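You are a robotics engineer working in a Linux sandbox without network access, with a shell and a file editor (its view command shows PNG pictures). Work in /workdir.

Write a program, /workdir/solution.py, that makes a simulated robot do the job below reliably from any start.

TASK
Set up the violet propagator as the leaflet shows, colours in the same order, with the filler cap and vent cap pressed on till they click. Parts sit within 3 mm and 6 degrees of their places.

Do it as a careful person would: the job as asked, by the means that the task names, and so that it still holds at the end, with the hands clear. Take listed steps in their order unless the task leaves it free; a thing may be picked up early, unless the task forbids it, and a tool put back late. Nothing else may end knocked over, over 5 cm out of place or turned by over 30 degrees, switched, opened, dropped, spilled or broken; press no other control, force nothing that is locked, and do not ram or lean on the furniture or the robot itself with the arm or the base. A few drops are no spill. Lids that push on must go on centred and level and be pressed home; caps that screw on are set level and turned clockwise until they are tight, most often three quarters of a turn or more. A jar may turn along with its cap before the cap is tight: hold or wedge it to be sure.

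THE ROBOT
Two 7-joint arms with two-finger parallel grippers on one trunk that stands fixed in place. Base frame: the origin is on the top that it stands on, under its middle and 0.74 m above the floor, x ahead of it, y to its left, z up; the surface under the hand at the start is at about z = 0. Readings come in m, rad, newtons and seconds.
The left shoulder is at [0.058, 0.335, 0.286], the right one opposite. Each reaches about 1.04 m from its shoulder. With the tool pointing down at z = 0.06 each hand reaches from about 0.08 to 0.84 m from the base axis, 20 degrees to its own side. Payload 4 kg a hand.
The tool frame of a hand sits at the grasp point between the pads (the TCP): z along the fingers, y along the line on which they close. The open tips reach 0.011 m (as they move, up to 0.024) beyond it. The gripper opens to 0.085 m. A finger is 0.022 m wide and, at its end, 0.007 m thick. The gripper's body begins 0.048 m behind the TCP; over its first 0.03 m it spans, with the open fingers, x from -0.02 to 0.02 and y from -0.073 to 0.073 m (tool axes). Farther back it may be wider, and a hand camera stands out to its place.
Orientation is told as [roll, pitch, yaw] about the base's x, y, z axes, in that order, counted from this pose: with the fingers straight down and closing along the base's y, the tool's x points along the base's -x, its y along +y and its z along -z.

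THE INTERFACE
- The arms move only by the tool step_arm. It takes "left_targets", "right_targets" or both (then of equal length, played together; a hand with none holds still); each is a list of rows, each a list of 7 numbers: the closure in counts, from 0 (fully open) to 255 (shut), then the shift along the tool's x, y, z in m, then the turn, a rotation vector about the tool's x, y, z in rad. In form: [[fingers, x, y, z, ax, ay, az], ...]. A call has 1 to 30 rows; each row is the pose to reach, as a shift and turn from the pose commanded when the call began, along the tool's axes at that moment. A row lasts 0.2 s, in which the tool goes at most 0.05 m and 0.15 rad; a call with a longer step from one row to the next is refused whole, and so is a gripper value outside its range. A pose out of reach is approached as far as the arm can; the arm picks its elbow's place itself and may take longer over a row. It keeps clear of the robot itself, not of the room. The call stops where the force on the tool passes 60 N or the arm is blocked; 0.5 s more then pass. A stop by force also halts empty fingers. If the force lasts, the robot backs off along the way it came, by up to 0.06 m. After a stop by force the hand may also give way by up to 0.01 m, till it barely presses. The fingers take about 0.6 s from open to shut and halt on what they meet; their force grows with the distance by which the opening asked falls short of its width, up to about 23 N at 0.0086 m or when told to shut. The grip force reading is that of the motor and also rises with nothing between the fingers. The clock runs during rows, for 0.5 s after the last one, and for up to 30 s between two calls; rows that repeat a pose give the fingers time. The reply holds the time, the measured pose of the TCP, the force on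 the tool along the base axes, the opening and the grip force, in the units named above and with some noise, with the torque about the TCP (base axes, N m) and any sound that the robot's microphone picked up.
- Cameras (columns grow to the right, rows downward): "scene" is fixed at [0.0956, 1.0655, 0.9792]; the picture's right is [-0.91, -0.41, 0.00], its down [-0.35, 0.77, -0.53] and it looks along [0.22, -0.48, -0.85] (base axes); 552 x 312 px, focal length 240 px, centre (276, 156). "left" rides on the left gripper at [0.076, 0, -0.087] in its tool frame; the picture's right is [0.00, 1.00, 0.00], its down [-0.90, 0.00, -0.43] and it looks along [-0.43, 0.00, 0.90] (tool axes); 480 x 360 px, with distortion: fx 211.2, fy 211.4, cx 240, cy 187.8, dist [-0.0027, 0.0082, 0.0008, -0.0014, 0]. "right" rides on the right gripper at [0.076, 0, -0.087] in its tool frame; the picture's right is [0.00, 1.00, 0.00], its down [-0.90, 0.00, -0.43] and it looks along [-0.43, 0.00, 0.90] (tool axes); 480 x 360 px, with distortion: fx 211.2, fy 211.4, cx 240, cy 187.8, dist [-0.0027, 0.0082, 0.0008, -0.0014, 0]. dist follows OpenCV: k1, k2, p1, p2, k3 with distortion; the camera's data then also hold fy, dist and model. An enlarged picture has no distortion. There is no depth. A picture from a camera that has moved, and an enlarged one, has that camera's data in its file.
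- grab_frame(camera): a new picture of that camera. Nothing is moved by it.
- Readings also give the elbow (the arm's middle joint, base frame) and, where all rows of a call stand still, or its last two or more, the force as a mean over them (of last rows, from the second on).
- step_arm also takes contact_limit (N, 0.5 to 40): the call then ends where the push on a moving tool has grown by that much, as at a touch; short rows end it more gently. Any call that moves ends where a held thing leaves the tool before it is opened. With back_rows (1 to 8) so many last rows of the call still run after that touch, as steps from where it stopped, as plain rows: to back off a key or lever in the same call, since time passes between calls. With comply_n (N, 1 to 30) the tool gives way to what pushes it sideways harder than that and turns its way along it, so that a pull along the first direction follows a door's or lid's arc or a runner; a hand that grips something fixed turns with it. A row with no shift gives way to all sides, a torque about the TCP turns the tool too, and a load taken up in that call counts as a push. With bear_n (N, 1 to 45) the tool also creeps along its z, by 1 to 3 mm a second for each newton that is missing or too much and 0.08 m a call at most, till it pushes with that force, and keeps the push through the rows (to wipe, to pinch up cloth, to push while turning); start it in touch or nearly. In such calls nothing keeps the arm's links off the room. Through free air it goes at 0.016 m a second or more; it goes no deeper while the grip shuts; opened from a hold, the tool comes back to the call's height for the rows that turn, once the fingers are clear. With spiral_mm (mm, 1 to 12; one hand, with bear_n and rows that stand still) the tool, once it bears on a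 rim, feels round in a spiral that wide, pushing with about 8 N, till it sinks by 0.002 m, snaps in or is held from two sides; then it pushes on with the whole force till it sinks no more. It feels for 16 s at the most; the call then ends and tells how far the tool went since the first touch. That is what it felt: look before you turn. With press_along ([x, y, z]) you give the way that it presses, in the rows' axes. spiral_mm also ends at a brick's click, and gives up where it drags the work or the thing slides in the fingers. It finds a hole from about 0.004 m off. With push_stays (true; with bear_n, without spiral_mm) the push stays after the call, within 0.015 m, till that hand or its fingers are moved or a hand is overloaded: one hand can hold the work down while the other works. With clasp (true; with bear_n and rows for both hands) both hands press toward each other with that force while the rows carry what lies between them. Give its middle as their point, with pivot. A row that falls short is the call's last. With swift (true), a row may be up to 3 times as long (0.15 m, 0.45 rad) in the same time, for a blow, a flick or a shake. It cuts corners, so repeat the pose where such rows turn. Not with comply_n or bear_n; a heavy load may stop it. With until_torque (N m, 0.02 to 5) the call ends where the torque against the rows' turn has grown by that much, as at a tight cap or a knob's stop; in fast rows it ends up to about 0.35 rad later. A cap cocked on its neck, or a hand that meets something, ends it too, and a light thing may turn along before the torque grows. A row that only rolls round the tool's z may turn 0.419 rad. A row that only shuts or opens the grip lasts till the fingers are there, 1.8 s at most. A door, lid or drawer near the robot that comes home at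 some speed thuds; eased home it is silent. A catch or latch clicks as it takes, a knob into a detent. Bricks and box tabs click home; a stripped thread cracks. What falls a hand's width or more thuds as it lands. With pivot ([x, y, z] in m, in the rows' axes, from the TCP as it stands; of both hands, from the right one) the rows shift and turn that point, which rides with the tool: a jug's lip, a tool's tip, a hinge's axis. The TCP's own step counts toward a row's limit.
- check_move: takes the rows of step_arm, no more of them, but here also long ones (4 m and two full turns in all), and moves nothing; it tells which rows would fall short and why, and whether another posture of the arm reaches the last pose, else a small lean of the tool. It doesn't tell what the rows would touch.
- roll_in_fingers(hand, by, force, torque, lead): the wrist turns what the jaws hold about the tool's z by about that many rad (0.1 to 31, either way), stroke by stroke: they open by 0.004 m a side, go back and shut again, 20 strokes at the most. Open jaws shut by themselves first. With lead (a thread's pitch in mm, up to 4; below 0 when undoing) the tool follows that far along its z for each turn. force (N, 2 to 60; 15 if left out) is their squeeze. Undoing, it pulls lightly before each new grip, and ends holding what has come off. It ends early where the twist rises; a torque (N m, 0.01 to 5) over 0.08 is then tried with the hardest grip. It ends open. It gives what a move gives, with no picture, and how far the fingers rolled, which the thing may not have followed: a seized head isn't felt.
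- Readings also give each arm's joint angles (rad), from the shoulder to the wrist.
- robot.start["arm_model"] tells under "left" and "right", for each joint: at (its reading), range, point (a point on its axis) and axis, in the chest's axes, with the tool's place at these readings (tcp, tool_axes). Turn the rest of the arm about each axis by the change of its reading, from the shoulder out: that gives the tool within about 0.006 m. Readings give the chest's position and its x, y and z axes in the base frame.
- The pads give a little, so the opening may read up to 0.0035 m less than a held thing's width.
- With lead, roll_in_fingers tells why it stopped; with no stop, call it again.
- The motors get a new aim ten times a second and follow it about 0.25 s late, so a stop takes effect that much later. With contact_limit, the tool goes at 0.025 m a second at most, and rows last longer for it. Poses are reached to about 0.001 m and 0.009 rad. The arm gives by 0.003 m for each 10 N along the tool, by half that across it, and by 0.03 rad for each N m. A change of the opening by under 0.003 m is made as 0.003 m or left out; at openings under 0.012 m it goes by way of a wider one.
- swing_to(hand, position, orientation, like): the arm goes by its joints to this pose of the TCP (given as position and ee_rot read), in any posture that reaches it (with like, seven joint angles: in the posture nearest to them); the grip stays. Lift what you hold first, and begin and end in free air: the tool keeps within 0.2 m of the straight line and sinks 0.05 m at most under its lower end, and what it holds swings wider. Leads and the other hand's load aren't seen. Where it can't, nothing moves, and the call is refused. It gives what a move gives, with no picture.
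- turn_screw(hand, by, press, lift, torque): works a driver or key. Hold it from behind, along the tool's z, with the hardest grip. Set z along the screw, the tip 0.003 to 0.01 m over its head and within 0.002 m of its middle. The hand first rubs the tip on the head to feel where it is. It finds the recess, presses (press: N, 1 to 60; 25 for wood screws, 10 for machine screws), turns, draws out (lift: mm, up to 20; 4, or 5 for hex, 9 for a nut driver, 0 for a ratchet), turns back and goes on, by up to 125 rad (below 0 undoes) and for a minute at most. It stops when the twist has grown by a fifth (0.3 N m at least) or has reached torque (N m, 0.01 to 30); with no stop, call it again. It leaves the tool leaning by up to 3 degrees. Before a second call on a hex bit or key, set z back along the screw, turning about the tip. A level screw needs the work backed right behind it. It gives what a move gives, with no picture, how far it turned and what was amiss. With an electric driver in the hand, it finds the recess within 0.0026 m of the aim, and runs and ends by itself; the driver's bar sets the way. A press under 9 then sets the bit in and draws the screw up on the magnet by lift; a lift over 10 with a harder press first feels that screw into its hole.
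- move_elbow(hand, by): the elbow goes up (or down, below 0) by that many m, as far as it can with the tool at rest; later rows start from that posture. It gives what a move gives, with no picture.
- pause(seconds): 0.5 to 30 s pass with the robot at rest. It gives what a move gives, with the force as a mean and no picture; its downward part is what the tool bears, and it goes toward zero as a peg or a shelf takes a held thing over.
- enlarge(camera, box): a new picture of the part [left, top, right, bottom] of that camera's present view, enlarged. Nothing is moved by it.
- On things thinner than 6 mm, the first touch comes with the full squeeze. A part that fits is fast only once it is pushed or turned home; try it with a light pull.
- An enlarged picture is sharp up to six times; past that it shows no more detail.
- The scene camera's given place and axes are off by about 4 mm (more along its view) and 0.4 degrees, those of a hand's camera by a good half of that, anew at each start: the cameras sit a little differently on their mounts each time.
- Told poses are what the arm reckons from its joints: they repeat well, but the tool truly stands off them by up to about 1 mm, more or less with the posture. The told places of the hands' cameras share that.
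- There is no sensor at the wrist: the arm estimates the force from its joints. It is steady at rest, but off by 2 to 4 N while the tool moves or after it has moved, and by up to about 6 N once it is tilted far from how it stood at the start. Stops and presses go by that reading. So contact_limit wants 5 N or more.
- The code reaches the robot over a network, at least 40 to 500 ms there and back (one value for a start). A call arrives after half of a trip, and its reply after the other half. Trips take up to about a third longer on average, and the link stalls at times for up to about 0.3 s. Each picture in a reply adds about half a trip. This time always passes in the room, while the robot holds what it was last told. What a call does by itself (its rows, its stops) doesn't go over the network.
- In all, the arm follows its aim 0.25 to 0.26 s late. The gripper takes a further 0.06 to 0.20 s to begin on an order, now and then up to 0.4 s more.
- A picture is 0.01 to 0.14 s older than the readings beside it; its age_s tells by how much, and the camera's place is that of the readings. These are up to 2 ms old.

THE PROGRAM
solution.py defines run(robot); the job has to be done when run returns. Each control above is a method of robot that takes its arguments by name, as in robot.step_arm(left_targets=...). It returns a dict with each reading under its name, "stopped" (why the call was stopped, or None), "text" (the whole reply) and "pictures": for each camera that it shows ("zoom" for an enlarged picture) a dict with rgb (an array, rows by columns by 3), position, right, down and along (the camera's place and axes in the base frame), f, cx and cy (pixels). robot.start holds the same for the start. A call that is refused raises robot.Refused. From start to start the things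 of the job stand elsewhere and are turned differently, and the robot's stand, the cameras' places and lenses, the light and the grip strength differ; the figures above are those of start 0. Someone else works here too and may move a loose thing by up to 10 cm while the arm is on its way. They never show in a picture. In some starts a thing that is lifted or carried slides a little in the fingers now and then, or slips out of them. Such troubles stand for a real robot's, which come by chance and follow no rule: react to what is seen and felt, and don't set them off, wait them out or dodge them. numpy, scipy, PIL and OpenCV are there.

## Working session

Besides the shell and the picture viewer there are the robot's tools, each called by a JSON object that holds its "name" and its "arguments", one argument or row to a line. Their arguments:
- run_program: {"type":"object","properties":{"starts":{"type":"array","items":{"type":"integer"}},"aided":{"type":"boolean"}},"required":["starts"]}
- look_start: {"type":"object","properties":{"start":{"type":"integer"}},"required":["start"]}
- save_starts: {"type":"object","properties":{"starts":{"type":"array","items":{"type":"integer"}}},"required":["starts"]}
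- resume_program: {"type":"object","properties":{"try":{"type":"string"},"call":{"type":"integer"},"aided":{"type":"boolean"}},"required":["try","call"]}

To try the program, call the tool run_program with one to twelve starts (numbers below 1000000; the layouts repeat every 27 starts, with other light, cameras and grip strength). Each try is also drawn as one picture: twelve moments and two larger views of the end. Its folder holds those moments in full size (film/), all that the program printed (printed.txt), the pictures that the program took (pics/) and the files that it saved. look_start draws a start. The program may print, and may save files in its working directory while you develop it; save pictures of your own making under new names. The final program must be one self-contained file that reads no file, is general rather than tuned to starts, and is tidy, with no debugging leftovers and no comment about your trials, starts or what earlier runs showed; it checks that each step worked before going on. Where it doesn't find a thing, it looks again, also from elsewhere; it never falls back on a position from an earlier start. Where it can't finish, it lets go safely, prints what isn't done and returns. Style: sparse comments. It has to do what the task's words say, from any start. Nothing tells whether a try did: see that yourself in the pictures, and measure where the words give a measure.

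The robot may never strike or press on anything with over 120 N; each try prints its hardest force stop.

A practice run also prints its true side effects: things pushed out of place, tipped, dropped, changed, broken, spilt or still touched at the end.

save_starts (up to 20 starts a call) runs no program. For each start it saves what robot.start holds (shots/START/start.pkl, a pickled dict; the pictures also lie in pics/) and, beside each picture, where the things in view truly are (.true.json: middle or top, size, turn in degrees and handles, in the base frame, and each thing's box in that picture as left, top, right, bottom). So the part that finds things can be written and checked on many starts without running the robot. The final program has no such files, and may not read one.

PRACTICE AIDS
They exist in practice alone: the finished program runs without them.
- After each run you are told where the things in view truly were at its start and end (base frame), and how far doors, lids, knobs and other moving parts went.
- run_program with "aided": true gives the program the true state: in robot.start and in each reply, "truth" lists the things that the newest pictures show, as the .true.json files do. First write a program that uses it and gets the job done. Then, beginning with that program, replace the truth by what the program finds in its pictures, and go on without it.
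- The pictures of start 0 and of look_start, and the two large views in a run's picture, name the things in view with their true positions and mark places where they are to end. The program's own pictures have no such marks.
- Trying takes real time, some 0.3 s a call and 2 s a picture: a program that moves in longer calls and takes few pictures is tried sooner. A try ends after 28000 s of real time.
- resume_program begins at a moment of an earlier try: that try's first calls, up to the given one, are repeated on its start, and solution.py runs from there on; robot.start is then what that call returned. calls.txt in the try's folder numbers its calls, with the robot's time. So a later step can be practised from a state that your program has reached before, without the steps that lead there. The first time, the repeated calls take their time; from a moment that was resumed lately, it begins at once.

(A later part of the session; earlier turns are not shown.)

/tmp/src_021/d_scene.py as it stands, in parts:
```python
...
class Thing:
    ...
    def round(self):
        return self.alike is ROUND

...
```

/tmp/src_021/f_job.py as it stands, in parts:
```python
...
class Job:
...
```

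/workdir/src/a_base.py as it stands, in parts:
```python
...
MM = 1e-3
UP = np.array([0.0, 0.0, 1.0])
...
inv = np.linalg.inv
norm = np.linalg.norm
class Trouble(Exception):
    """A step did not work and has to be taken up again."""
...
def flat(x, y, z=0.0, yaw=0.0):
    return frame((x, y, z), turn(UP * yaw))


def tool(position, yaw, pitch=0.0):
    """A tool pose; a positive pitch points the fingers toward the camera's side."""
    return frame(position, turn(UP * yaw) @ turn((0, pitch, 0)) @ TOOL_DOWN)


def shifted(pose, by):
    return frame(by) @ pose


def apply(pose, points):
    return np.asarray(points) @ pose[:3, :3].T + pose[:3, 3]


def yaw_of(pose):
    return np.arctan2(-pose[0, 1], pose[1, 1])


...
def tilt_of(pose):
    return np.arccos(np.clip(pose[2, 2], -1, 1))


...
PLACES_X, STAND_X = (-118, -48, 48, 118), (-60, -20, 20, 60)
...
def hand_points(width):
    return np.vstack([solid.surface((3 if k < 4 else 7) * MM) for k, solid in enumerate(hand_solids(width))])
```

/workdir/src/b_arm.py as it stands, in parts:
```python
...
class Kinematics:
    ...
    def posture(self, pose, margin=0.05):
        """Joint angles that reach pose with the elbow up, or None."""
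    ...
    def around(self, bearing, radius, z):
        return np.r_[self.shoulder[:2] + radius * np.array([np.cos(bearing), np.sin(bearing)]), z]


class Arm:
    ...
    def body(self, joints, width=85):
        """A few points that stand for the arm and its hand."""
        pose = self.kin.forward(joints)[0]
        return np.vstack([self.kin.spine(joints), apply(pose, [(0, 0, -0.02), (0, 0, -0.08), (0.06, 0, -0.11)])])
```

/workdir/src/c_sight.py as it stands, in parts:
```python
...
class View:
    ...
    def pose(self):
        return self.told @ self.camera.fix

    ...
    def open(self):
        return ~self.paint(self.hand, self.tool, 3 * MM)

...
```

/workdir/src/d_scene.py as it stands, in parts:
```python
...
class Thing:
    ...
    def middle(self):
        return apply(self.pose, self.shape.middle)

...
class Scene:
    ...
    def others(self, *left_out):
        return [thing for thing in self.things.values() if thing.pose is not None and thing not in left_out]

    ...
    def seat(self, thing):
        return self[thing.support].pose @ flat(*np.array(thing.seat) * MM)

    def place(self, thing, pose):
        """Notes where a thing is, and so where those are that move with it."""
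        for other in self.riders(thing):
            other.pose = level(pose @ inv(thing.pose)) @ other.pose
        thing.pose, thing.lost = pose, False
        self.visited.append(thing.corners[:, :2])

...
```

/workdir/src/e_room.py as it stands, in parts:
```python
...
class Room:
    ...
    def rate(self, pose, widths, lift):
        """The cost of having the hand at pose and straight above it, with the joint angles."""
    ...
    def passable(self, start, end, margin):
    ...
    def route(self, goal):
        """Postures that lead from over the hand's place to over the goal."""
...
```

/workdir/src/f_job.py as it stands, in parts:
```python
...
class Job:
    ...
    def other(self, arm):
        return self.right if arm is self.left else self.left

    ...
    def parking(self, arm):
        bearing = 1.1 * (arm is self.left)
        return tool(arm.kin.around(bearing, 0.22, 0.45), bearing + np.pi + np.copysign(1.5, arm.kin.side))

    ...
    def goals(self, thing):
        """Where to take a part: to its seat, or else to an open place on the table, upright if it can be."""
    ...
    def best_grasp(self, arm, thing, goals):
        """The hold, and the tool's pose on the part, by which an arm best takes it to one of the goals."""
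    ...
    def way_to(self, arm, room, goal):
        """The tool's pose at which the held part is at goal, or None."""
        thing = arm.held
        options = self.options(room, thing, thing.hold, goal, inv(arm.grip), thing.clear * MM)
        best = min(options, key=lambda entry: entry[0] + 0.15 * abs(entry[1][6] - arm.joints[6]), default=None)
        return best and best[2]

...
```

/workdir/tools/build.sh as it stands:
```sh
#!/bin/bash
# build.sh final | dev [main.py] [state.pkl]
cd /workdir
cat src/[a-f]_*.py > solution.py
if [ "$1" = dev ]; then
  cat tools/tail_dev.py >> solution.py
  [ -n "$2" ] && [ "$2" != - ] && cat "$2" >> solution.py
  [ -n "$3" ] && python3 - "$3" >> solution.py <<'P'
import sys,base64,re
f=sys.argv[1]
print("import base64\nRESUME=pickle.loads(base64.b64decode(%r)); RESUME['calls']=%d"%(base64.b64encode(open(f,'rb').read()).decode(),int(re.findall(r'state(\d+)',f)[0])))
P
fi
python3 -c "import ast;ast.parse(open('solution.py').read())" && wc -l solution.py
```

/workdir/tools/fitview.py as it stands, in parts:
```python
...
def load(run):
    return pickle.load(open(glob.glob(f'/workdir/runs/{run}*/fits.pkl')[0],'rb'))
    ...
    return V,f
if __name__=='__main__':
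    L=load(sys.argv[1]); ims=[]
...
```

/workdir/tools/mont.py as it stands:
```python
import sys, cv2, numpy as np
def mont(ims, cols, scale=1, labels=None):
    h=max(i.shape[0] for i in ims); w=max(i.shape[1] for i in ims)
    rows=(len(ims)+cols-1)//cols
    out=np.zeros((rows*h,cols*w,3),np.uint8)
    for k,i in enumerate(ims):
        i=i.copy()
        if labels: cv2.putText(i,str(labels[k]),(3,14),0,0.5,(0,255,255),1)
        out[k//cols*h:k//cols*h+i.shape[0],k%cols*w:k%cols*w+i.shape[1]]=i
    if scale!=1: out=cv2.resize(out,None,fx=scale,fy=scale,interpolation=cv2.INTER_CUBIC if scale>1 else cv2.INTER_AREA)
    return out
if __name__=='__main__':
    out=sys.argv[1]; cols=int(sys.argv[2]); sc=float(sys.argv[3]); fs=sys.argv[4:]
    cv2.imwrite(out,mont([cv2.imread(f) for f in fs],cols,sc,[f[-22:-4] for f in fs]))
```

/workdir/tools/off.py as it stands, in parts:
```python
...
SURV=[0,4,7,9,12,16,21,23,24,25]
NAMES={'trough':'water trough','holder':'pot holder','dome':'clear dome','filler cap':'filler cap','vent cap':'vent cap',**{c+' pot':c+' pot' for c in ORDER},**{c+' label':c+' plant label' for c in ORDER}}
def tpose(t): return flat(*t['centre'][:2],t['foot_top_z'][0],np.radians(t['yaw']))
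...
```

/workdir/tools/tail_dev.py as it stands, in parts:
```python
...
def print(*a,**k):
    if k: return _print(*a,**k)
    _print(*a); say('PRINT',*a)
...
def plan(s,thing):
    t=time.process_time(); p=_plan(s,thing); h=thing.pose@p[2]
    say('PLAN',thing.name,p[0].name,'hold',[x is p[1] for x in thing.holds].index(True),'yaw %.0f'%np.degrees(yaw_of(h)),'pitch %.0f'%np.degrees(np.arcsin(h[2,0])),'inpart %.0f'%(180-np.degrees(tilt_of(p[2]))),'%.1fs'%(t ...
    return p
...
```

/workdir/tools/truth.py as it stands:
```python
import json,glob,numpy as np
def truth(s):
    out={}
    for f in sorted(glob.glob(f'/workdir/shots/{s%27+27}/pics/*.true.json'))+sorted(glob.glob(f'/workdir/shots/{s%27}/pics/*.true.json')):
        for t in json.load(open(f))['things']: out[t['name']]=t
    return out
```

```bash
cd /workdir; cat src/f_job.py
```

```text
# ---------------------------------------------------------------- the job

PITCHES = np.arange(-6, 7) * 0.15
NUDGES = np.array([(0, 0), (0, 0), (0, 2), (0, -2), (0, 0), (2, 0), (-2, 0), (0, 4), (0, -4)])


def awkward(pose):
    """What it costs to have the hand lean like this."""
    pitch = np.arcsin(np.clip(pose[2, 0], -1, 1))
    return 0.9 * abs(pitch) + pitch ** 2 - 0.35 * pitch + 6 * abs(pose[2, 1]) if pose[2, 2] < -0.5 else np.inf


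def unlike(yaws):
    """A dislike of poses that face the same way as these."""
    return lambda pose: sum(2 * max(0, np.cos(yaw_of(pose) - yaw)) for yaw in yaws)


def abeam(thing, sine):
    """A dislike of poses from which a thing's long side is not seen at this slant."""
    def dislike(pose):
        sight = apply(inv(thing.pose) @ pose, MOUNT[:3, 3]) - thing.shape.middle
        return (4 * abs(sine * norm(sight) - abs(sight[1])) + 2 * abs(sight[0])) / norm(sight)
    return dislike


class Job:
    """The left arm does the work; the right one only brings it what is out of its reach."""

    def __init__(self, robot):
        self.scene, self.troubles = Scene(), (Trouble, robot.Refused)
        self.arms = self.left, self.right = Arm(robot, "left"), Arm(robot, "right")
        self.sweeps = 0
        for arm in self.arms:
            self.scene.visited += [arm.body(arm.joints)[:, :2], ring(*arm.kin.shoulder[:2] / MM, 200, 0)[:, :2]]

    def other(self, arm):
        return self.right if arm is self.left else self.left

    def room(self, arm, *left_out):
        return Room(self.scene, arm, self.other(arm), left_out + (arm.held,))

    def parking(self, arm):
        bearing = 1.1 * (arm is self.left)
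        return tool(arm.kin.around(bearing, 0.22, 0.45), bearing + np.pi + np.copysign(1.5, arm.kin.side))

    def park(self, arm):
        if gap(arm.pose, self.parking(arm)) > 0.02:
            self.room(arm).travel(self.parking(arm))

    def face(self, arm, point, distance, dislike):
        self.park(self.other(arm))
        room = self.room(arm)
        room.travel(room.viewpoint(point, distance, dislike))

    # ------------------------------------------------------------ finding things

    def sweep(self):
        """Pictures from all round the left arm's foot, each time from other places."""
        arm, views = self.left, []
        self.park(self.right)
        bearings = np.radians([95, 63, 31, -1, -30, -58]) - 0.2 * (self.sweeps % 2)
        stops = [(bearing, 0.05) for bearing in np.linspace(bearings[-1], bearings[0], 5)]
        for bearing, pitch in stops + [(bearing, 0.75) for bearing in bearings]:
            pose = tool(arm.kin.around(bearing, 0.31 - 0.05 * (self.sweeps % 3), 0.36), bearing + np.pi, pitch)
            self.scene.visited.append(apply(pose, hand_points(85)[::50])[:, :2])
            try:
                self.room(arm).travel(pose)
                views.append(arm.look())
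            except self.troubles:
                self.scene.visited.pop()
        self.sweeps += 1
        return views

    def survey(self):
        views = self.sweep()
        self.left.learn_table(views)
        self.right.learn_table([self.right.look()])
        bases = [cone(*arm.kin.shoulder[:2] / MM, 55, 0, 55, 340) for arm in self.arms]
        if not self.scene.take_stock(views, bases):
            self.scene.take_stock(views + self.sweep(), bases)

    def calibrate(self):
        """Fits the camera's seat on the hand to views of the holder from three sides."""
        arm, holder, views, yaws = self.left, self.scene["holder"], [], []
        for _ in range(3):
            self.face(arm, holder.middle, 0.22, unlike(yaws))
            yaws.append(yaw_of(arm.pose))
            views += arm.look_over([apply(holder.pose, rect(0, 0, 75, 45, 40))])
            if self.follow(holder, views[-2:]) > 8 * MM and len(yaws) > 1:
                raise Trouble("the holder has moved while it was measured")
        fit = Fit(HOLDER, holder.colour, holder.pose, (0.02, 0.02, 0.2 * MM, 0.001, 0.001, 0.2),
                  self.scene.blockers(holder, holder.pose), level(holder.pose))
        fit.refine(views, np.geomspace(6 * MM, 0.5 * MM, 8), arm.camera)
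        self.scene.place(holder, fit.pose)

    def find_front(self):
        """Turns the trough's frame so that its white plate is on the -y side."""
        trough = self.scene["trough"]
        self.face(self.left, trough.middle, 0.3, abeam(trough, 0.7))
        view = self.left.look(trough.corners)
        self.follow(trough, [view])
        if apply(inv(trough.pose), view.eye)[1] > 0:
            trough.pose = trough.pose @ flat(0, 0, 0, np.pi)
        plate = apply(trough.pose, np.mgrid[-24:25:4, -60.5:-60, 15:28:3].reshape(3, -1).T * MM)
        plate = plate[view.shows(plate, self.scene.blockers(trough, trough.pose))]
        if np.mean(view.at(view.colours["green"], plate)) > 0.6:
            trough.pose = trough.pose @ flat(0, 0, 0, np.pi)

    def read_labels(self):
        """Looks at the row of labels from the side, to tell which stands where."""
        scene, stand = self.scene, self.scene["stand"]
        if stand.pose is not None:
            self.face(self.left, stand.middle + UP * 0.03, 0.25, abeam(stand, 0.65))
            if scene.search_labels([self.left.look(apply(stand.pose, rect(0, 0, 140, 50, 40)))], stand.middle, 0.2):
                return
        scene.search_labels(self.sweep(), WORKPLACE, 0.85)
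        raise Trouble("the labels were not where they seemed to be")

    def follow(self, thing, views):
        """Measures a thing afresh in a whole view and enlarged ones; gives how far it has moved."""
        scene, before = self.scene, thing.pose
        if thing.slotted:
            stand = scene.measure(scene["stand"], views)
            if thing.rides and stand.score > 0.2:
                scene.place(scene["stand"], stand.pose)
            fit = scene.refit(thing, views[1:], 3 * MM)
        else:
            fit = scene.measure(thing, views)
        if fit.score < 0.08:
            raise Lost(thing)
        if thing.slotted:
            thing.pose = fit.pose
        else:
            scene.place(thing, thing.nearest(fit.pose))
        return gap(before, thing.pose)

    def look_around(self, arm, thing, centre):
        """Looks for a thing from three sides of centre; gives its fit, or None."""
        views, yaws, fit = [], [], None
        tumbled = bool(thing.support) and not thing.done
        for _ in range(3):
            self.face(arm, centre, 0.16 + 0.4 * thing.shape.length if fit else 0.34, unlike(yaws))
            yaws.append(yaw_of(arm.pose))
            around = fit and apply(fit.pose, thing.shape.middle) + (0.03 + thing.shape.length / 2) * CUBE
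            views.append(arm.look(around, past_load=True))
            fit = next((fit for fit in self.scene.search(thing, views, centre, 0.3, tumbled) if fit.score > 0.02), None)
            if fit:
                centre = apply(fit.pose, thing.shape.middle)
        return fit if fit and fit.score > 0.04 else None

    def seek(self, thing):
        """Looks for a thing about its last place, and then wherever a sweep shows its like."""
        scene = self.scene

        def centres():
            if thing.pose is not None:
                yield thing.middle * (1, 1, 0)
            for fit in scene.search(thing, self.sweep(), WORKPLACE, 0.85, not thing.done)[:3]:
                yield apply(fit.pose, thing.shape.middle)

        for centre in centres():
            arm = self.right if self.right.held or norm(centre - self.left.kin.shoulder) > 0.85 else self.left
            if fit := self.look_around(arm, thing, centre):
                thing.stance = fit.rest
                if thing.shape is LABEL and not thing.slotted:
                    thing.rides = None
                scene.place(thing, thing.nearest(fit.pose) if thing.rides and thing.pose is not None else fit.pose)
                scene.clutter = [spot for spot in scene.clutter if norm(spot - thing.middle[:2]) > 0.045]
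                return
        raise Trouble(f"the {thing.name} is nowhere to be seen")

    # ------------------------------------------------------------ choosing a way

    @staticmethod
    def options(room, thing, hold, pose, grasp, lift):
        """Costs, postures and poses of the tool at which it can have this grasp of a part at pose."""
        widths = np.array([0, 6 * MM]) + hold.width * MM
        for angle in thing.alike:
            hand = pose @ flat(0, 0, 0, angle) @ grasp
            if awkward(hand) < 3:
                cost, joints = room.rate(hand, widths, lift)
                if cost < np.inf:
                    yield cost + awkward(hand), joints, hand

    def goals(self, thing):
        """Where to take a part: to its seat, or else to an open place on the table, upright if it can be."""
        yield [self.scene.seat(thing)]
        room, places = self.room(self.left, thing), np.array(self.scene.places)
        spots = sorted(((a + b) / 2 for a, b in itertools.combinations_with_replacement(places, 2)),
                       key=lambda spot: abs(norm(spot - self.left.kin.shoulder[:2]) - 0.38))
        for stance in thing.stances:
            yaws = ROUND[::3] if thing.turns(stance) else (0,)
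            poses = [flat(*spot, 0, yaw) @ stance for spot in spots for yaw in yaws]
            yield [pose for margin in (55, 25) for pose in poses
                   if room.free(apply(pose, thing.shape.skin[::20]) * (1, 1, 0) + UP * MM, margin, 0)][:60]

    def best_grasp(self, arm, thing, goals):
        """The hold, and the tool's pose on the part, by which an arm best takes it to one of the goals."""
        other = self.other(arm)
        joints, other.joints = other.joints, other.kin.posture(self.parking(other))
        room = self.room(arm, thing)
        other.joints = joints
        grasps = []
        for rank, hold in enumerate(thing.holds):
            for yaw, pitch in itertools.product(hold.yaws, PITCHES):
                grasp, extra = hold.grasp(yaw, pitch), 3 * rank + 2 * np.cos(yaw) ** 2 * (thing.shape is DOME)
                least = sum(min(awkward(pose @ flat(0, 0, 0, angle) @ grasp) for angle in thing.alike)
                            for pose in (thing.pose, goals[0]))
                grasps.append((least + extra, extra, hold, grasp))
        best, choice = np.inf, None
        for least, extra, hold, grasp in sorted(grasps, key=lambda entry: entry[0]):
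            if least >= best:
                break
            picks = list(self.options(room, thing, hold, thing.pose, grasp, 0.035))
            puts = picks and next(filter(None, (
                list(self.options(room, thing, hold, goal, grasp, thing.clear * MM)) for goal in goals)), [])
            for (pick_cost, start, pick), (put_cost, end, _) in itertools.product(picks, puts):
                cost = extra + pick_cost + put_cost + 0.15 * abs(end[6] - start[6]) + 0.08 * abs(start[6] - arm.joints[6])
                if cost < best:
                    best, choice = cost, (hold, inv(thing.pose) @ pick)
        return choice

    def plan(self, thing):
        for tier, goals in enumerate(self.goals(thing)):
            for arm in self.arms if tier else [self.left]:
                if choice := goals and self.best_grasp(arm, thing, goals):
                    return arm, *choice
        raise Trouble(f"no hand can get at the {thing.name}")

    def way_to(self, arm, room, goal):
        """The tool's pose at which the held part is at goal, or None."""
        thing = arm.held
        options = self.options(room, thing, thing.hold, goal, inv(arm.grip), thing.clear * MM)
        best = min(options, key=lambda entry: entry[0] + 0.15 * abs(entry[1][6] - arm.joints[6]), default=None)
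        return best and best[2]

    # ------------------------------------------------------------ taking a part

    def approach(self, thing):
        """Brings an open hand over the part; gives the arm and the tool's pose on the part."""
        for _ in range(4):
            arm, thing.hold, grasp = self.plan(thing)
            self.park(self.other(arm))
            room, width = self.room(arm, thing), thing.hold.width * MM
            arm.open_to(next((width + extra for extra in (0.02, 0.014, 0.01)
                              if room.rate(thing.pose @ grasp, [width + extra], 0)[0] < 3), width + 0.006))
            self.room(arm).travel(shifted(thing.pose @ grasp, UP * thing.overhead))
            if self.follow(thing, arm.look_over([thing.handle])) < 8 * MM:
                return arm, grasp
        raise Trouble(f"the {thing.name} does not stay in one place")

    def take(self, thing):
        arm, grasp = self.approach(thing)
        spread, target, hold = arm.width, thing.pose @ grasp, thing.hold
        arm.go(shifted(target, UP * (thing.overhead - 0.012)))
        arm.go(target, 0.005, contact_limit=8)
        view = arm.look(thing.handle)
        fit = self.scene.refit(thing, [view], 4 * MM)
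        if gap(arm.pose, target) < 3 * MM and gap(fit.pose, thing.pose) < 4 * MM and fit.score > 0.04:
            arm.open_to(0)
        if not hold.fits(arm.width):
            arm.open_to(spread)
            arm.rise(thing.overhead)
            raise Lost(thing)
        arm.held, arm.grip, thing.rides, thing.held = thing, inv(view.tool) @ fit.pose, None, True
        if thing.shape is LABEL:
            pinch = frame(apply(arm.grip, hold.point))
            square = frame(rotation=turn(np.cross(arm.grip[:3, :3] @ grasp[:3, 1], (0, 1, 0))))
            arm.grip = pinch @ square @ inv(pinch) @ arm.grip
        arm.grip[1, 3] -= apply(arm.grip, hold.point)[1]
        arm.rise(0.035, 0.008)
        thing.pose = arm.pose @ arm.grip
        self.check_grip(arm, [arm.look(thing.corners)], 3)
        return arm

    def check_grip(self, arm, views, doubt=1):
        """Measures how the held part sits in the fingers, and whether it has slid down in them."""
        thing, hand = arm.held, views[-1].tool
        pose, give = hand @ arm.grip, np.array(thing.hold.give)
        fit, slipped = (self.scene.fit(thing, pose, views, reach, give, pose, axes=hand, pivot=thing.hold.point)
                        for reach, give in ((doubt * MM, doubt * give), (7 * MM, 3 * give + (0, 0, 5 * MM, 0, 0, 0))))
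        if slipped.score > 1.3 * fit.score + 0.05:
            fit = slipped
        arm.grip, thing.pose = inv(hand) @ fit.pose, fit.pose

    # ------------------------------------------------------------ setting it in

    def focus(self, arm, thing):
        """The spots at which the held part and its seat are seen best."""
        shape, seat, held = thing.shape, self.scene.seat(thing), arm.pose @ arm.grip
        if shape.length > 0.2:
            ends = [rect(side * (shape.high[0] / MM - 10), 0, 20, 62, 0) for side in (-1, 1)]
            seat = shifted(seat, UP * thing.entry * MM) @ flat(0, 0, 0, np.pi * (seat[:3, 0] @ held[:3, 0] < 0))
            top = UP * 0.04 * (shape is HOLDER)
            return [np.vstack([apply(held, end + top), apply(seat, end)]) for end in ends] + [thing.handle]
        around = apply(seat, shape.corners + np.sign(shape.corners) * (0.012, 0.012, 0))
        return [np.vstack([around[around[:, 2] < seat[2, 3] + (thing.entry + 2) * MM], apply(held, shape.corners)])]

    def check_support(self, thing, views, reach):
        scene, support = self.scene, self.scene[thing.support]
        if support.shape is DOME:
            support.pose = scene.fit(support, support.pose, views, 3 * MM, KNOWN, shape=NECK).pose
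        else:
            scene.place(support, scene.fit(support, support.pose, views, reach, KNOWN).pose)

    def guide(self, thing):
        """The thing by which a part's seat is found."""
        return self.scene["trough" if thing.support == "dome" else thing.support]

    def bring(self, arm, thing):
        """Carries the part over its seat; gives the turn at which it is to go in, and the tool's pose."""
        scene = self.scene
        for _ in range(4):
            room = self.room(arm)
            target = self.way_to(arm, room, scene.seat(thing))
            if target is None:
                raise Trouble(f"the {thing.name} cannot be set in as it is held")
            turned = inv(scene.seat(thing)) @ target @ arm.grip
            room.travel(shifted(target, UP * thing.clear * MM))
            thing.pose = arm.pose @ arm.grip
            views = arm.look_over(self.focus(arm, thing))
            self.check_grip(arm, views[1:])
            if self.follow(self.guide(thing), views) < 8 * MM:
                self.check_support(thing, views[1:], 1 * MM)
                return turned, views[-1].tool
        raise Trouble(f"the {self.guide(thing).name} does not stay in one place")

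    def line_up(self, arm, thing, nudge):
        """Steps down to just over the seat, correcting by what the camera shows; gives the height left."""
        turned, hand = self.bring(arm, thing)
        foot = thing.shape.corners[thing.shape.corners[:, 2] < thing.shape.low[2] + 1 * MM]
        for attempt in range(7):
            seat = self.scene.seat(thing) @ flat(*nudge) @ turned
            off = apply(inv(seat) @ hand @ arm.grip, foot) - foot
            height, aside = off[:, 2].min(), np.abs(off[:, :2]).max(0)
            if height < (thing.entry + 6) * MM and np.all(aside < np.array(thing.play) * MM * (1 + attempt / 2)):
                return off[:, 2].mean()
            hover = 1.0 if (thing.entry + 2.7) * MM < height < (thing.entry + 7) * MM else 4.0
            step = inv(hand) @ shifted(seat, UP * (thing.entry + hover) * MM) @ inv(arm.grip)
            if norm(turn_of(step)) > 0.2:
                break
            arm.step(step, 0.006)
            thing.pose = arm.pose @ arm.grip
            if thing.blind:
                views = [arm.look()]
            else:
                views = [arm.look(points) for points in self.focus(arm, thing)[:2]]
                self.check_grip(arm, views)
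                self.check_support(thing, views, 2 * MM)
            hand = views[-1].tool
        raise Trouble(f"the {thing.name} cannot be lined up")

    @staticmethod
    def lower(arm, height):
        """Goes down till the hand or its load bears on something; gives the height that is left."""
        floor = arm.pose[2, 3] - height
        if height > 0.02:
            arm.rise(0.008 - height, 0.004, contact_limit=6)
        if not arm.stopped:
            arm.rise(floor - 4 * MM - arm.pose[2, 3], 0.0012, contact_limit=6)
        return arm.pose[2, 3] - floor

    @staticmethod
    def press(arm):
        """Presses down till a click is heard; gives whether it was."""
        for force in (30, 38):
            if not arm.clicked:
                arm.rise(-0.012, 0.0012, contact_limit=force)
        return arm.clicked

    @staticmethod
    def release(arm):
        thing = arm.let_go()
        arm.open_to(thing.hold.width * MM + 6 * MM)
        arm.rise(thing.overhead, 0.01)

    def put_down(self, arm):
        thing, room = arm.held, self.room(arm)
        for goal in itertools.chain.from_iterable(itertools.islice(self.goals(thing), 1, None)):
            target = self.way_to(arm, room, goal)
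            if target is not None:
                room.travel(shifted(target, UP * 0.03))
                self.lower(arm, 0.03)
                thing.stance = goal
                return self.release(arm)
        raise Trouble(f"there is no place for the {thing.name}")

    def set_in(self, arm, thing):
        scene, arm.clicked = self.scene, False
        for count, nudge in enumerate(NUDGES * thing.play * MM):
            if count == len(NUDGES) // 2:
                self.seek(self.guide(thing))
            left = self.lower(arm, self.line_up(arm, thing, nudge))
            if left < thing.home * MM:
                break
            arm.rise(thing.clear * MM - left, 0.008)
        else:
            self.put_down(arm)
            raise Lost(thing)
        if thing.clicks:
            self.press(arm)
        self.release(arm)
        if thing.clicks and not arm.clicked:
            arm.open_to(0)
            self.lower(arm, 0.03)
            self.press(arm)
            arm.rise(0.03)
        if not (arm.clicked if thing.clicks else self.seated(arm, thing)):
            raise Lost(thing)
        thing.stance = flat(0, 0, scene[thing.support].stance[2, 3] + thing.seat[2] * MM)
        thing.pose = slid(thing.stance, thing.pose if thing.shape is DOME else scene.seat(thing))
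        thing.rides, thing.done = "trough", True

    def seated(self, arm, thing):
        """Whether the part, now let go, sits in its place; if in doubt, seen from a second side."""
        scene = self.scene
        for second in (False, True):
            if second:
                self.face(arm, thing.middle, 0.16 + 0.4 * thing.shape.length, unlike([yaw_of(arm.pose)]))
            thing.pose = thing.nearest(scene.seat(thing))
            views = [arm.look(thing.corners)] + [arm.look(thing.handle) for _ in range(thing.shape is DOME)]
            if thing.shape.length < 0.2:
                self.check_support(thing, views, 2 * MM)
            seat = thing.nearest(scene.seat(thing))
            fit = scene.fit(thing, seat, views, 3 * MM, SEATED, seat)
            if fit.score > 0.1 and norm(fit.strayed()[:3]) < 4 * MM and tilt_of(fit.pose) < 0.15:
                thing.pose = fit.pose
                return True
        return False

    def install(self, thing):
        """Takes a part to its seat, by way of the table if it has to be turned over or handed on."""
        for _ in range(4):
            arm = next((arm for arm in self.arms if arm.held), None) or self.take(thing)
            if arm is self.left and self.way_to(arm, self.room(arm), self.scene.seat(thing)) is not None:
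                return self.set_in(arm, thing)
            self.put_down(arm)
        raise Trouble(f"the {thing.name} cannot be brought to its place")

    # ------------------------------------------------------------ the whole

    def insist(self, step, *arguments):
        """Repeats a step till it works; whatever gets lost on the way is looked for first."""
        for _ in range(8):
            try:
                for thing in self.scene.things.values():
                    if thing.lost:
                        self.seek(thing)
                return step(*arguments)
            except self.troubles as trouble:
                print(f"Trying again: {trouble}.")
        raise Trouble("too many tries")

    def prepare(self):
        for step in (self.survey, self.calibrate, self.find_front, self.read_labels):
            self.insist(step)

    def assemble(self):
        for thing in self.scene.things.values():
            if thing.support and not thing.done:
                self.insist(self.install, thing)

    def finish(self):
        """Puts down what is still held, takes the hands away and tells what is left."""
        for arm in self.arms:
            with suppress(*self.troubles):
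                if arm.held:
                    self.put_down(arm)
            with suppress(*self.troubles):
                if arm.held:
                    self.lower(arm, arm.pose[2, 3])
                    self.release(arm)
                self.park(arm)
        left = [thing.name for thing in self.scene.things.values() if thing.support and not thing.done]
        print(f"Not in place: {', '.join(left)}." if left else "The propagator is set up.")


def run(robot):
    job = Job(robot)
    try:
        with suppress(Trouble):
            job.prepare()
            job.assemble()
    finally:
        job.finish()
```

```bash
cd /workdir; cat tools/off.py tools/brief.sh tools/seg.sh; cat > tools/t_plan.py <<'E'
exec(open('/workdir/tools/off.py').read())
import time
class R:
    class Refused(Exception): pass
def world(s):
    r=R(); r.start=pickle.load(open(f'/workdir/shots/{s}/start.pkl','rb')); J=Job(r); T=truth(s); S=J.scene
    for k,n in NAMES.items():
        if n in T: S.place(S[k],tpose(T[n]))
    if s==12:
        st=tpose(T['label stand']) if 'label stand' in T else tpose([t for n,t in T.items() if 'stand' in n][0])
        for c,x in zip(('blue','purple','pink','yellow'),STAND_X): S[c+' label'].pose=st@flat(x*MM,0,8*MM)
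    if S['filler cap'].pose is None: S['filler cap'].pose=flat(.13,.2)
    a,b=S['blue label'].pose,S['yellow label'].pose; S['stand'].pose=flat(*((a+b)/2)[:2,3],0,yaw_of(a))
    S.places=[t.middle[:2] for t in S.others()]
    if 'propagator leaflet' in T: S.leaflets=[(tpose(T['propagator leaflet'])@flat(0,-.0965),.215)]
    else: S.leaflets=[(flat(T['water trough']['centre'][0]+(.09 if abs(T['water trough']['yaw']+90)<20 else .2),T['water trough']['centre'][1],0,-np.pi/2),.215)]
    if 'hanger hook' in T: S.clutter=[np.array(T['hanger hook']['centre'][:2])+d for d in ((.01,0),(-.01,0),(0,.01),(0,-.01))]
    for b in np.radians([95,63,31,-1,-30,-58]): S.visited.append(apply(tool(J.arms[0].kin.around(b,.31,.36),b+np.pi,.05),hand_points(85)[::50])[:,:2])
    for a in J.arms: a.pose=J.parking(a); a.joints=a.kin.posture(a.pose)
    return J
def jump(a,room,goal):
    rise,kn=room.route(goal); a.pose=goal; a.joints=a.kin.posture(goal); return rise,len(kn)
def trial(J,th,finish=True):
    """plans one part through to its seat; gives a text"""
    S=J.scene; txt=f'{th.name[:2]}{th.name.split()[-1][0]}:'
    for hop in range(4):
        try:
            a,th.hold,g=J.plan(th); o=J.other(a); o.pose=J.parking(o); o.joints=o.kin.posture(o.pose)
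            h=th.pose@g
            txt+=f'{"R" if a.name=="right" else ""}{"h1 " if th.hold is not th.holds[0] else ""}{np.arcsin(h[2,0]):.2f}'.replace('-0.00','0').replace('0.00','0')
            w=th.hold.width*MM; a.width=w+.014; c1=J.room(a,th).rate(h,[w+.006],0)[0]
            jump(a,J.room(a),shifted(h,UP*th.overhead))
            a.held,a.grip=th,inv(g); a.width=w; a.pose=shifted(h,UP*.035); a.joints=a.kin.posture(a.pose,0); th.held=True
            room=J.room(a); t=J.way_to(a,room,S.seat(th)) if a is J.left else None
            if t is not None:
                c2=room.rate(t,[w,w+.006],0)[0]
                jump(a,room,shifted(t,UP*th.clear*MM))
                if c1>1.1 or c2>1.1: txt+=f'({c1:.1f},{c2:.1f})'
                break
            for goal in itertools.chain.from_iterable(itertools.islice(J.goals(th),1,None)):
                t=J.way_to(a,room,goal)
                if t is not None: break
            else: raise Trouble('no place')
            jump(a,room,shifted(t,UP*.03)); th.pose=t@a.grip; th.stance=goal; a.held=None; th.held=False; a.pose=shifted(t,UP*th.overhead); a.joints=a.kin.posture(a.pose,0)
            txt+='>put%s t%.0f>'%(np.round(goal[:2,3],2),np.degrees(tilt_of(goal)))
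        except Trouble as e: txt+='!'+str(e); break
    else: txt+='!hops'
    for a in J.arms: a.held=None
    th.held=False; th.pose=S.seat(th); return txt
if __name__=='__main__':
  for s in map(int,sys.argv[1:]):
    J=world(s); S=J.scene; t0=time.time()
    out=[trial(J,th) for th in S.things.values() if th.support]
    print(s,*[o for o in out if len(o)>9 or 'R' in o or o[:2]=='do'],'%.0fs'%(time.time()-t0),flush=True)
E
tools/build.sh final; (OMP_NUM_THREADS=1 python3 tools/t_plan.py 0 1 2 3 4 5 6 7 8 9 10 11 12 > /tmp/p1.txt 2>&1 &  OMP_NUM_THREADS=1 python3 tools/t_plan.py 13 14 15 16 17 18 19 20 21 22 23 24 25 > /tmp/p2.txt 2>&1; wait); cat /tmp/p1.txt /tmp/p2.txt
```

```text
import sys,pickle,glob,os
sys.path.insert(0,'/workdir/tools')
from truth import truth
from mont import mont
for f in sorted(glob.glob('/workdir/src/[a-f]_*.py')): exec(compile(open(f).read(),f,'exec'),globals())
SURV=[0,4,7,9,12,16,21,23,24,25]
NAMES={'trough':'water trough','holder':'pot holder','dome':'clear dome','filler cap':'filler cap','vent cap':'vent cap',**{c+' pot':c+' pot' for c in ORDER},**{c+' label':c+' plant label' for c in ORDER}}
def tpose(t): return flat(*t['centre'][:2],t['foot_top_z'][0],np.radians(t['yaw']))
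def survey(s): return pickle.load(open(glob.glob(f'/workdir/runs/*_start{s}/survey.pkl')[-1],'rb'))
def load_views(s):
    m,c,log=survey(s); cam=Camera(); V=[View(p,cam,OPEN) for p in log]
    g=np.mgrid[0.1:0.45:0.01,0.1:0.7:0.01].reshape(2,-1).T; sp=np.c_[g,0*g[:,0]]; t=np.vstack([v.at(v.tint,sp[v.shows(sp)]) for v in V]); cam.table=np.median(t[t[:,0]-t[:,2]>.15],0)
    return cam,V
def bgr(v,gain=None):
    a=(v.tone**2-4)[...,::-1]
    return np.clip(a*(gain or 140/np.percentile(a,75)),0,255).astype(np.uint8).copy()
def classes(v):
    im=np.zeros(v.tone.shape,np.uint8)
    for k,c in dict(wood=(60,90,120),grey=(90,90,90),green=(0,160,0),blue=(255,60,0),purple=(200,0,130),pink=(200,150,255),red=(0,0,255),yellow=(0,255,255)).items(): im[v.colours[k]]=c
    im[~v.open]//=4
    return im
def draw(v,fits,im=None):
    im=bgr(v) if im is None else im
    for f in fits:
        d=norm(f.pose[:3,3]-v.eye)
        p,a=f.shape.edge_points(apply(inv(f.pose),v.eye),max(5*d/v.f,.5*MM)); p=apply(f.pose,p)
        p=p[v.shows(p,f.blockers)]
        for u in v.project(p): cv2.circle(im,tuple(np.round(u*16).astype(int)),11,(255,255,0),-1,cv2.LINE_AA,4)
    return im
#!/bin/bash
# brief.sh RUNPREFIX : one block per try
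for d in /workdir/runs/$1*; do python3 - $d <<'P'
import sys,re
d=sys.argv[1]; L=open(d+'/log.txt').read().splitlines(); out=[]; left=[]
for l in L:
    s=re.sub(' +',' ',l).strip()
    if m:=re.search(r'LEFT (\S+) of \S+ (.*)',s): left.append(''.join(w[:2] for w in m[2].split())+':'+m[1])
    elif m:=re.search(r'GRIP (.*) \[(.*)\] \[(.*)\]',s):
        a=max(abs(float(x)) for x in m[2].split(',')); b=max(abs(float(x)) for x in m[3].split(','))
        if a>2 or b>3: out.append(s)
    elif re.search(r'PRINT [^T]|PRINT Tr|REFUSED|STOP|Error|Trouble:|SEAT.*False|passed its|GAVE|PUT_DOWN|FUMBLE',s) or ('heard' in s and 'snap' not in s): out.append(s[:170])
    elif 'PLAN' in s and ('right' in s or 'hold 1' in s): out.append(s)
print('==',d.split('/')[-1],[l.split()[1] for l in L if re.match(r' *\d+ +\d+\.\d ',l)][-1],'s',' '.join(left)); print(*out[:int(sys.argv[2]) if len(sys.argv)>2 else 14],sep='\n') if out else 0
P
done
#!/bin/bash
# seg.sh RUN from to [grep -v pattern]
awk -v a=$2 -v b=$3 '$1+0>=a && $1+0<=b' /workdir/runs/$1*/log.txt | grep -vE "${4:-@@}" | sed -E "s/ +/ /g; s/l step_arm \{'contact_limit': /lim/; s/stopped in row//" | cut -d' ' -f2,4- | cut -c1-${5:-150}
1794 solution.py
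0 dod:0 vec:0(0.0,1.2) 9s
1 dod:0 vec:0(2.3,1.0) 9s
2 fic:-0.45(1.5,1.0) dod:0 9s
3 dod:0.30 8s
4 bll:0(1.3,0.4) pul:0(1.1,0.6) dod:0.30 9s
5 blp:-0.45(2.0,0.4) pil:0.45(1.2,0.4) bll:0.45(1.5,0.4) pul:-0.45(1.5,0.4) dod:0.45 9s
6 pip:-0.45(1.3,0.1) dod:0 8s
7 dod:0.45 vec:0(1.1,1.0) 8s
8 dod:0 7s
9 dod:0.45 10s
10 dod:0 9s
11 dod:0.30 9s
12 pip:0.75!the left arm finds no free way pup:0.75!the left arm finds no free way yel:R-0.60>put[0.44 0.26] t0>0 dod:0 34s
13 dod:0 vec:0(1.5,1.0) 9s
14 bll:-0.15(1.3,0.4) fic:0(0.0,1.1) dod:0.45 9s
15 dod:0 7s
16 dod:-0.15 8s
17 dod:0 vec:0.15(1.7,1.0) 8s
18 bll:0.45(1.4,0.6) dod:0.30 8s
19 dod:0.30 8s
20 dod:0.30 8s
21 dod:0 8s
22 bll:!no hand can get at the blue label pul:!no hand can get at the purple label dod:-0.15 8s
23 dod:0.30 9s
24 bll:-0.15(1.2,0.4) pul:-0.15(1.3,0.5) dod:-0.15 9s
25 dod:0 vec:-0.15(1.8,1.0) 8s
```

```bash
cd /workdir; cat > /tmp/t.py <<'E'
import sys; sys.argv=sys.argv[:1]; __name__='x'
exec(open('/workdir/tools/t_plan.py').read())
for s in (22,12):
    J=world(s); S=J.scene
    for t in S.others(): print(s,t.name,np.round(t.pose[:3,3],3),round(np.degrees(yaw_of(t.pose))))
    print([ (np.round(p[:2,3],2),round(np.degrees(yaw_of(p))),h) for p,h in S.leaflets], S.clutter[:1], J.left.kin.shoulder, J.right.kin.shoulder)
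E
python3 /tmp/t.py; ls shots/22/pics shots/12/pics; cat tools/mont.py
```

```text
22 trough [0.375 0.585 0.   ] -88
22 holder [0.315 0.858 0.   ] -1
22 pink pot [0.108 0.617 0.   ] 137
22 blue pot [0.243 0.578 0.   ] -20
22 yellow pot [0.206 0.213 0.   ] 12
22 purple pot [0.146 0.495 0.   ] 126
22 pink label [0.518 0.323 0.008] -110
22 blue label [0.546 0.398 0.008] -110
22 yellow label [0.504 0.286 0.008] -110
22 purple label [0.531 0.361 0.008] -110
22 filler cap [0.204 0.738 0.   ] 158
22 dome [0.265 1.011 0.   ] -173
22 vent cap [0.271 0.442 0.   ] -164
22 stand [0.525 0.342 0.   ] -110
[(array([0.46, 0.58]), -90, 0.215)] [array([0.355, 0.065])] [0.06   0.33   0.2859] [ 0.06   -0.33    0.2859]
12 trough [0.317 0.059 0.   ] -134
12 holder [0.455 0.272 0.   ] -41
12 pink pot [-0.036 -0.095  0.   ] -160
12 blue pot [ 0.053 -0.147  0.   ] -90
12 yellow pot [ 0.206 -0.395  0.   ] 105
12 purple pot [-0.019 -0.242  0.   ] 132
12 pink label [ 0.1   -0.207  0.008] -138
12 blue label [ 0.16  -0.154  0.008] -138
12 yellow label [ 0.07  -0.234  0.008] -138
12 purple label [ 0.13  -0.181  0.008] -138
12 filler cap [0.172 0.057 0.   ] -91
12 dome [0.627 0.299 0.   ] -46
12 vent cap [0.261 0.219 0.   ] -15
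12 stand [ 0.115 -0.194  0.   ] -138
[(array([ 0.37, -0.06]), -140, 0.215)] [] [0.0599 0.3302 0.2857] [ 0.0599 -0.3298  0.2857]
shots/12/pics:
000_left.json
000_left.png
000_left.true.json
000_right.json
000_right.png
000_right.true.json
000_scene.json
000_scene.png
000_scene.true.json

shots/22/pics:
000_left.json
000_left.png
000_left.true.json
000_right.json
000_right.png
000_right.true.json
000_scene.json
000_scene.png
000_scene.true.json
import sys, cv2, numpy as np
def mont(ims, cols, scale=1, labels=None):
    h=max(i.shape[0] for i in ims); w=max(i.shape[1] for i in ims)
    rows=(len(ims)+cols-1)//cols
    out=np.zeros((rows*h,cols*w,3),np.uint8)
    for k,i in enumerate(ims):
        i=i.copy()
        if labels: cv2.putText(i,str(labels[k]),(3,14),0,0.5,(0,255,255),1)
        out[k//cols*h:k//cols*h+i.shape[0],k%cols*w:k%cols*w+i.shape[1]]=i
    if scale!=1: out=cv2.resize(out,None,fx=scale,fy=scale,interpolation=cv2.INTER_CUBIC if scale>1 else cv2.INTER_AREA)
    return out
if __name__=='__main__':
    out=sys.argv[1]; cols=int(sys.argv[2]); sc=float(sys.argv[3]); fs=sys.argv[4:]
    cv2.imwrite(out,mont([cv2.imread(f) for f in fs],cols,sc,[f[-22:-4] for f in fs]))
```

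```bash
cd /workdir; python3 tools/mont.py v/f.png 2 1.5 shots/22/pics/000_scene.png shots/12/pics/000_scene.png; python3 - <<'E'
import sys; sys.path.insert(0,'tools')
from truth import truth
print({k:(v['centre'],v.get('yaw')) for k,v in truth(22).items() if 'leaf' in k or 'stand' in k})
print(list(truth(12)))
E
ls runs | grep -E "start(22|12|39|49|76|103|120)$"
```

```text
{}
['water trough', 'pot holder', 'pink pot', 'blue pot', 'yellow pot', 'purple pot', 'clear dome', 'filler cap', 'vent cap', 'propagator leaflet', 'label stand']
003_start12
005_start12
011_start12
```

View /workdir/v/f.png

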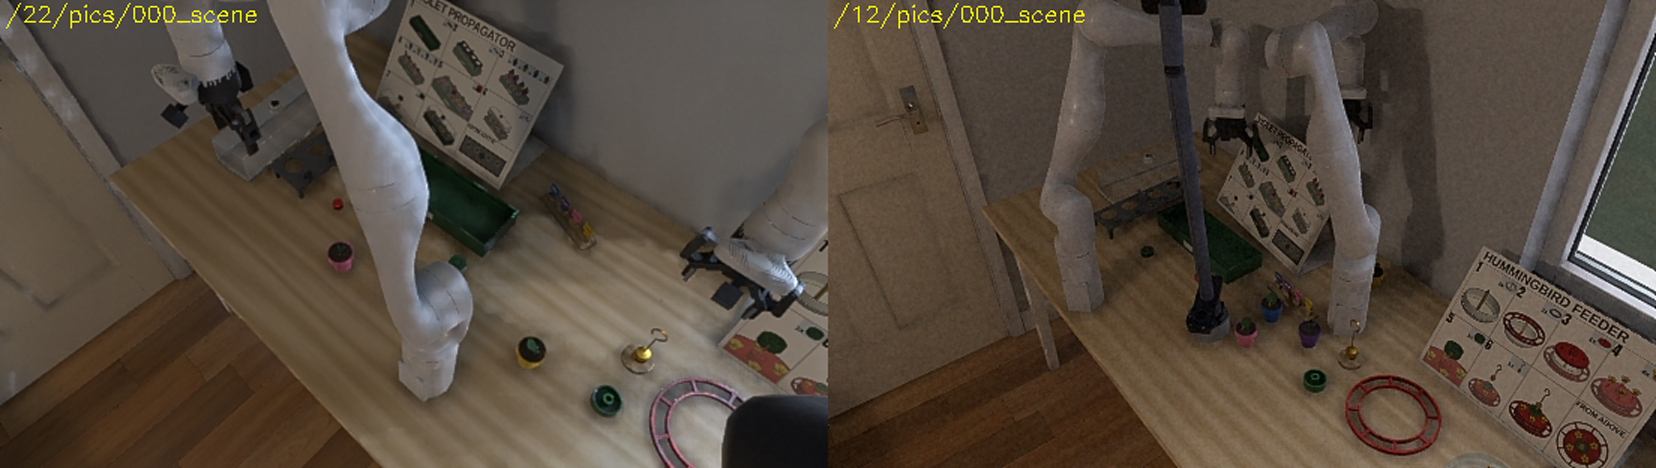

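```bash
cd /workdir; cat > /tmp/t.py <<'E'
import sys; sys.argv=sys.argv[:1]; __name__='x'
exec(open('/workdir/tools/t_plan.py').read())
J=world(12); S=J.scene
S['holder'].pose=S.seat(S['holder'])
for n in ('pink pot','blue pot','yellow pot','purple pot'):
    th=S[n]
    for a in J.arms:
        for tier,goals in enumerate(J.goals(th)):
            if tier>1 or (tier==0 and a is J.right): continue
            c=J.best_grasp(a,th,goals)
            if not c: print(n,a.name,tier,None); continue
            th.hold,g=c; h=th.pose@g; a.width=.066; room=J.room(a)
            out=[]
            for up in (0,.035,th.overhead,th.overhead+.03,th.overhead+.06,th.overhead+.1):
                q=a.kin.posture(shifted(h,UP*up),.02)
                if q is None: out.append('noIK'); continue
                b=a.body(q)
                out.append('%d%d%d m%.3f o%.3f'%(*[room.passable(q,q,m) for m in (15,8,4)],norm(b[:,:2],axis=1).min(),cdist(b,room.other).min()))
            try: r=room.route(shifted(h,UP*th.overhead)); r=len(r[1])
            except Trouble: r='noway'
            print(n,a.name,tier,'yaw %.0f pitch %.2f'%(np.degrees(yaw_of(h)),np.arcsin(h[2,0])),'cost %.1f'%J.room(a,th).rate(h,[.058],.035)[0],out,r)
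    th.pose=S.seat(th)
E
python3 /tmp/t.py
```

```text
pink pot left 0 yaw -160 pitch 0.75 cost 1.2 ['001 m0.114 o0.256', '011 m0.114 o0.256', '011 m0.114 o0.256', '011 m0.115 o0.256', '111 m0.113 o0.256', '111 m0.113 o0.254'] noway
pink pot left 1 yaw -160 pitch 0.75 cost 1.2 ['001 m0.114 o0.256', '011 m0.114 o0.256', '011 m0.114 o0.256', '011 m0.115 o0.256', '111 m0.113 o0.256', '111 m0.113 o0.254'] noway
pink pot right 1 yaw -160 pitch 0.45 cost 1.1 ['001 m0.102 o0.436', '011 m0.102 o0.436', '011 m0.102 o0.436', '011 m0.102 o0.434', '111 m0.102 o0.429', '111 m0.102 o0.421'] 4
blue pot left 0 yaw -15 pitch 0.30 cost 0.0 ['001 m0.120 o0.175', '011 m0.120 o0.175', '011 m0.121 o0.175', '111 m0.120 o0.175', '111 m0.120 o0.175', '111 m0.119 o0.177'] 2
blue pot left 1 yaw 15 pitch 0.30 cost 0.0 ['001 m0.126 o0.180', '011 m0.125 o0.180', '011 m0.125 o0.180', '111 m0.125 o0.180', '111 m0.125 o0.180', '111 m0.124 o0.180'] 2
blue pot right 1 yaw -120 pitch -0.45 cost 0.5 ['001 m0.120 o0.348', '011 m0.120 o0.342', '011 m0.120 o0.343', '111 m0.120 o0.338', '111 m0.120 o0.334', '111 m0.120 o0.328'] 2
yellow pot left 0 yaw 105 pitch 0.30 cost 0.4 ['001 m0.127 o0.127', '011 m0.127 o0.129', '011 m0.127 o0.129', '000 m0.127 o0.114', '000 m0.127 o0.104', '000 m0.128 o0.099'] noway
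yellow pot left 1 yaw 105 pitch 0.30 cost 0.4 ['001 m0.127 o0.127', '011 m0.127 o0.129', '011 m0.127 o0.129', '000 m0.127 o0.114', '000 m0.127 o0.104', '000 m0.128 o0.099'] noway
yellow pot right 1 yaw 165 pitch -0.45 cost 2.2 ['001 m0.335 o0.649', '011 m0.335 o0.649', '011 m0.335 o0.649', '111 m0.335 o0.648', '111 m0.335 o0.640', '111 m0.335 o0.624'] 2
purple pot left 0 yaw 132 pitch 0.75 cost 0.1 ['001 m0.100 o0.140', '011 m0.101 o0.140', '011 m0.101 o0.140', '111 m0.102 o0.140', '111 m0.103 o0.140', '111 m0.103 o0.140'] noway
purple pot left 1 yaw 132 pitch 0.75 cost 0.1 ['001 m0.100 o0.140', '011 m0.101 o0.140', '011 m0.101 o0.140', '111 m0.102 o0.140', '111 m0.103 o0.140', '111 m0.103 o0.140'] noway
purple pot right 1 yaw -63 pitch -0.45 cost 1.5 ['001 m0.143 o0.413', '011 m0.143 o0.439', '011 m0.143 o0.439', '111 m0.143 o0.435', '111 m0.143 o0.429', '111 m0.143 o0.420'] 3
```

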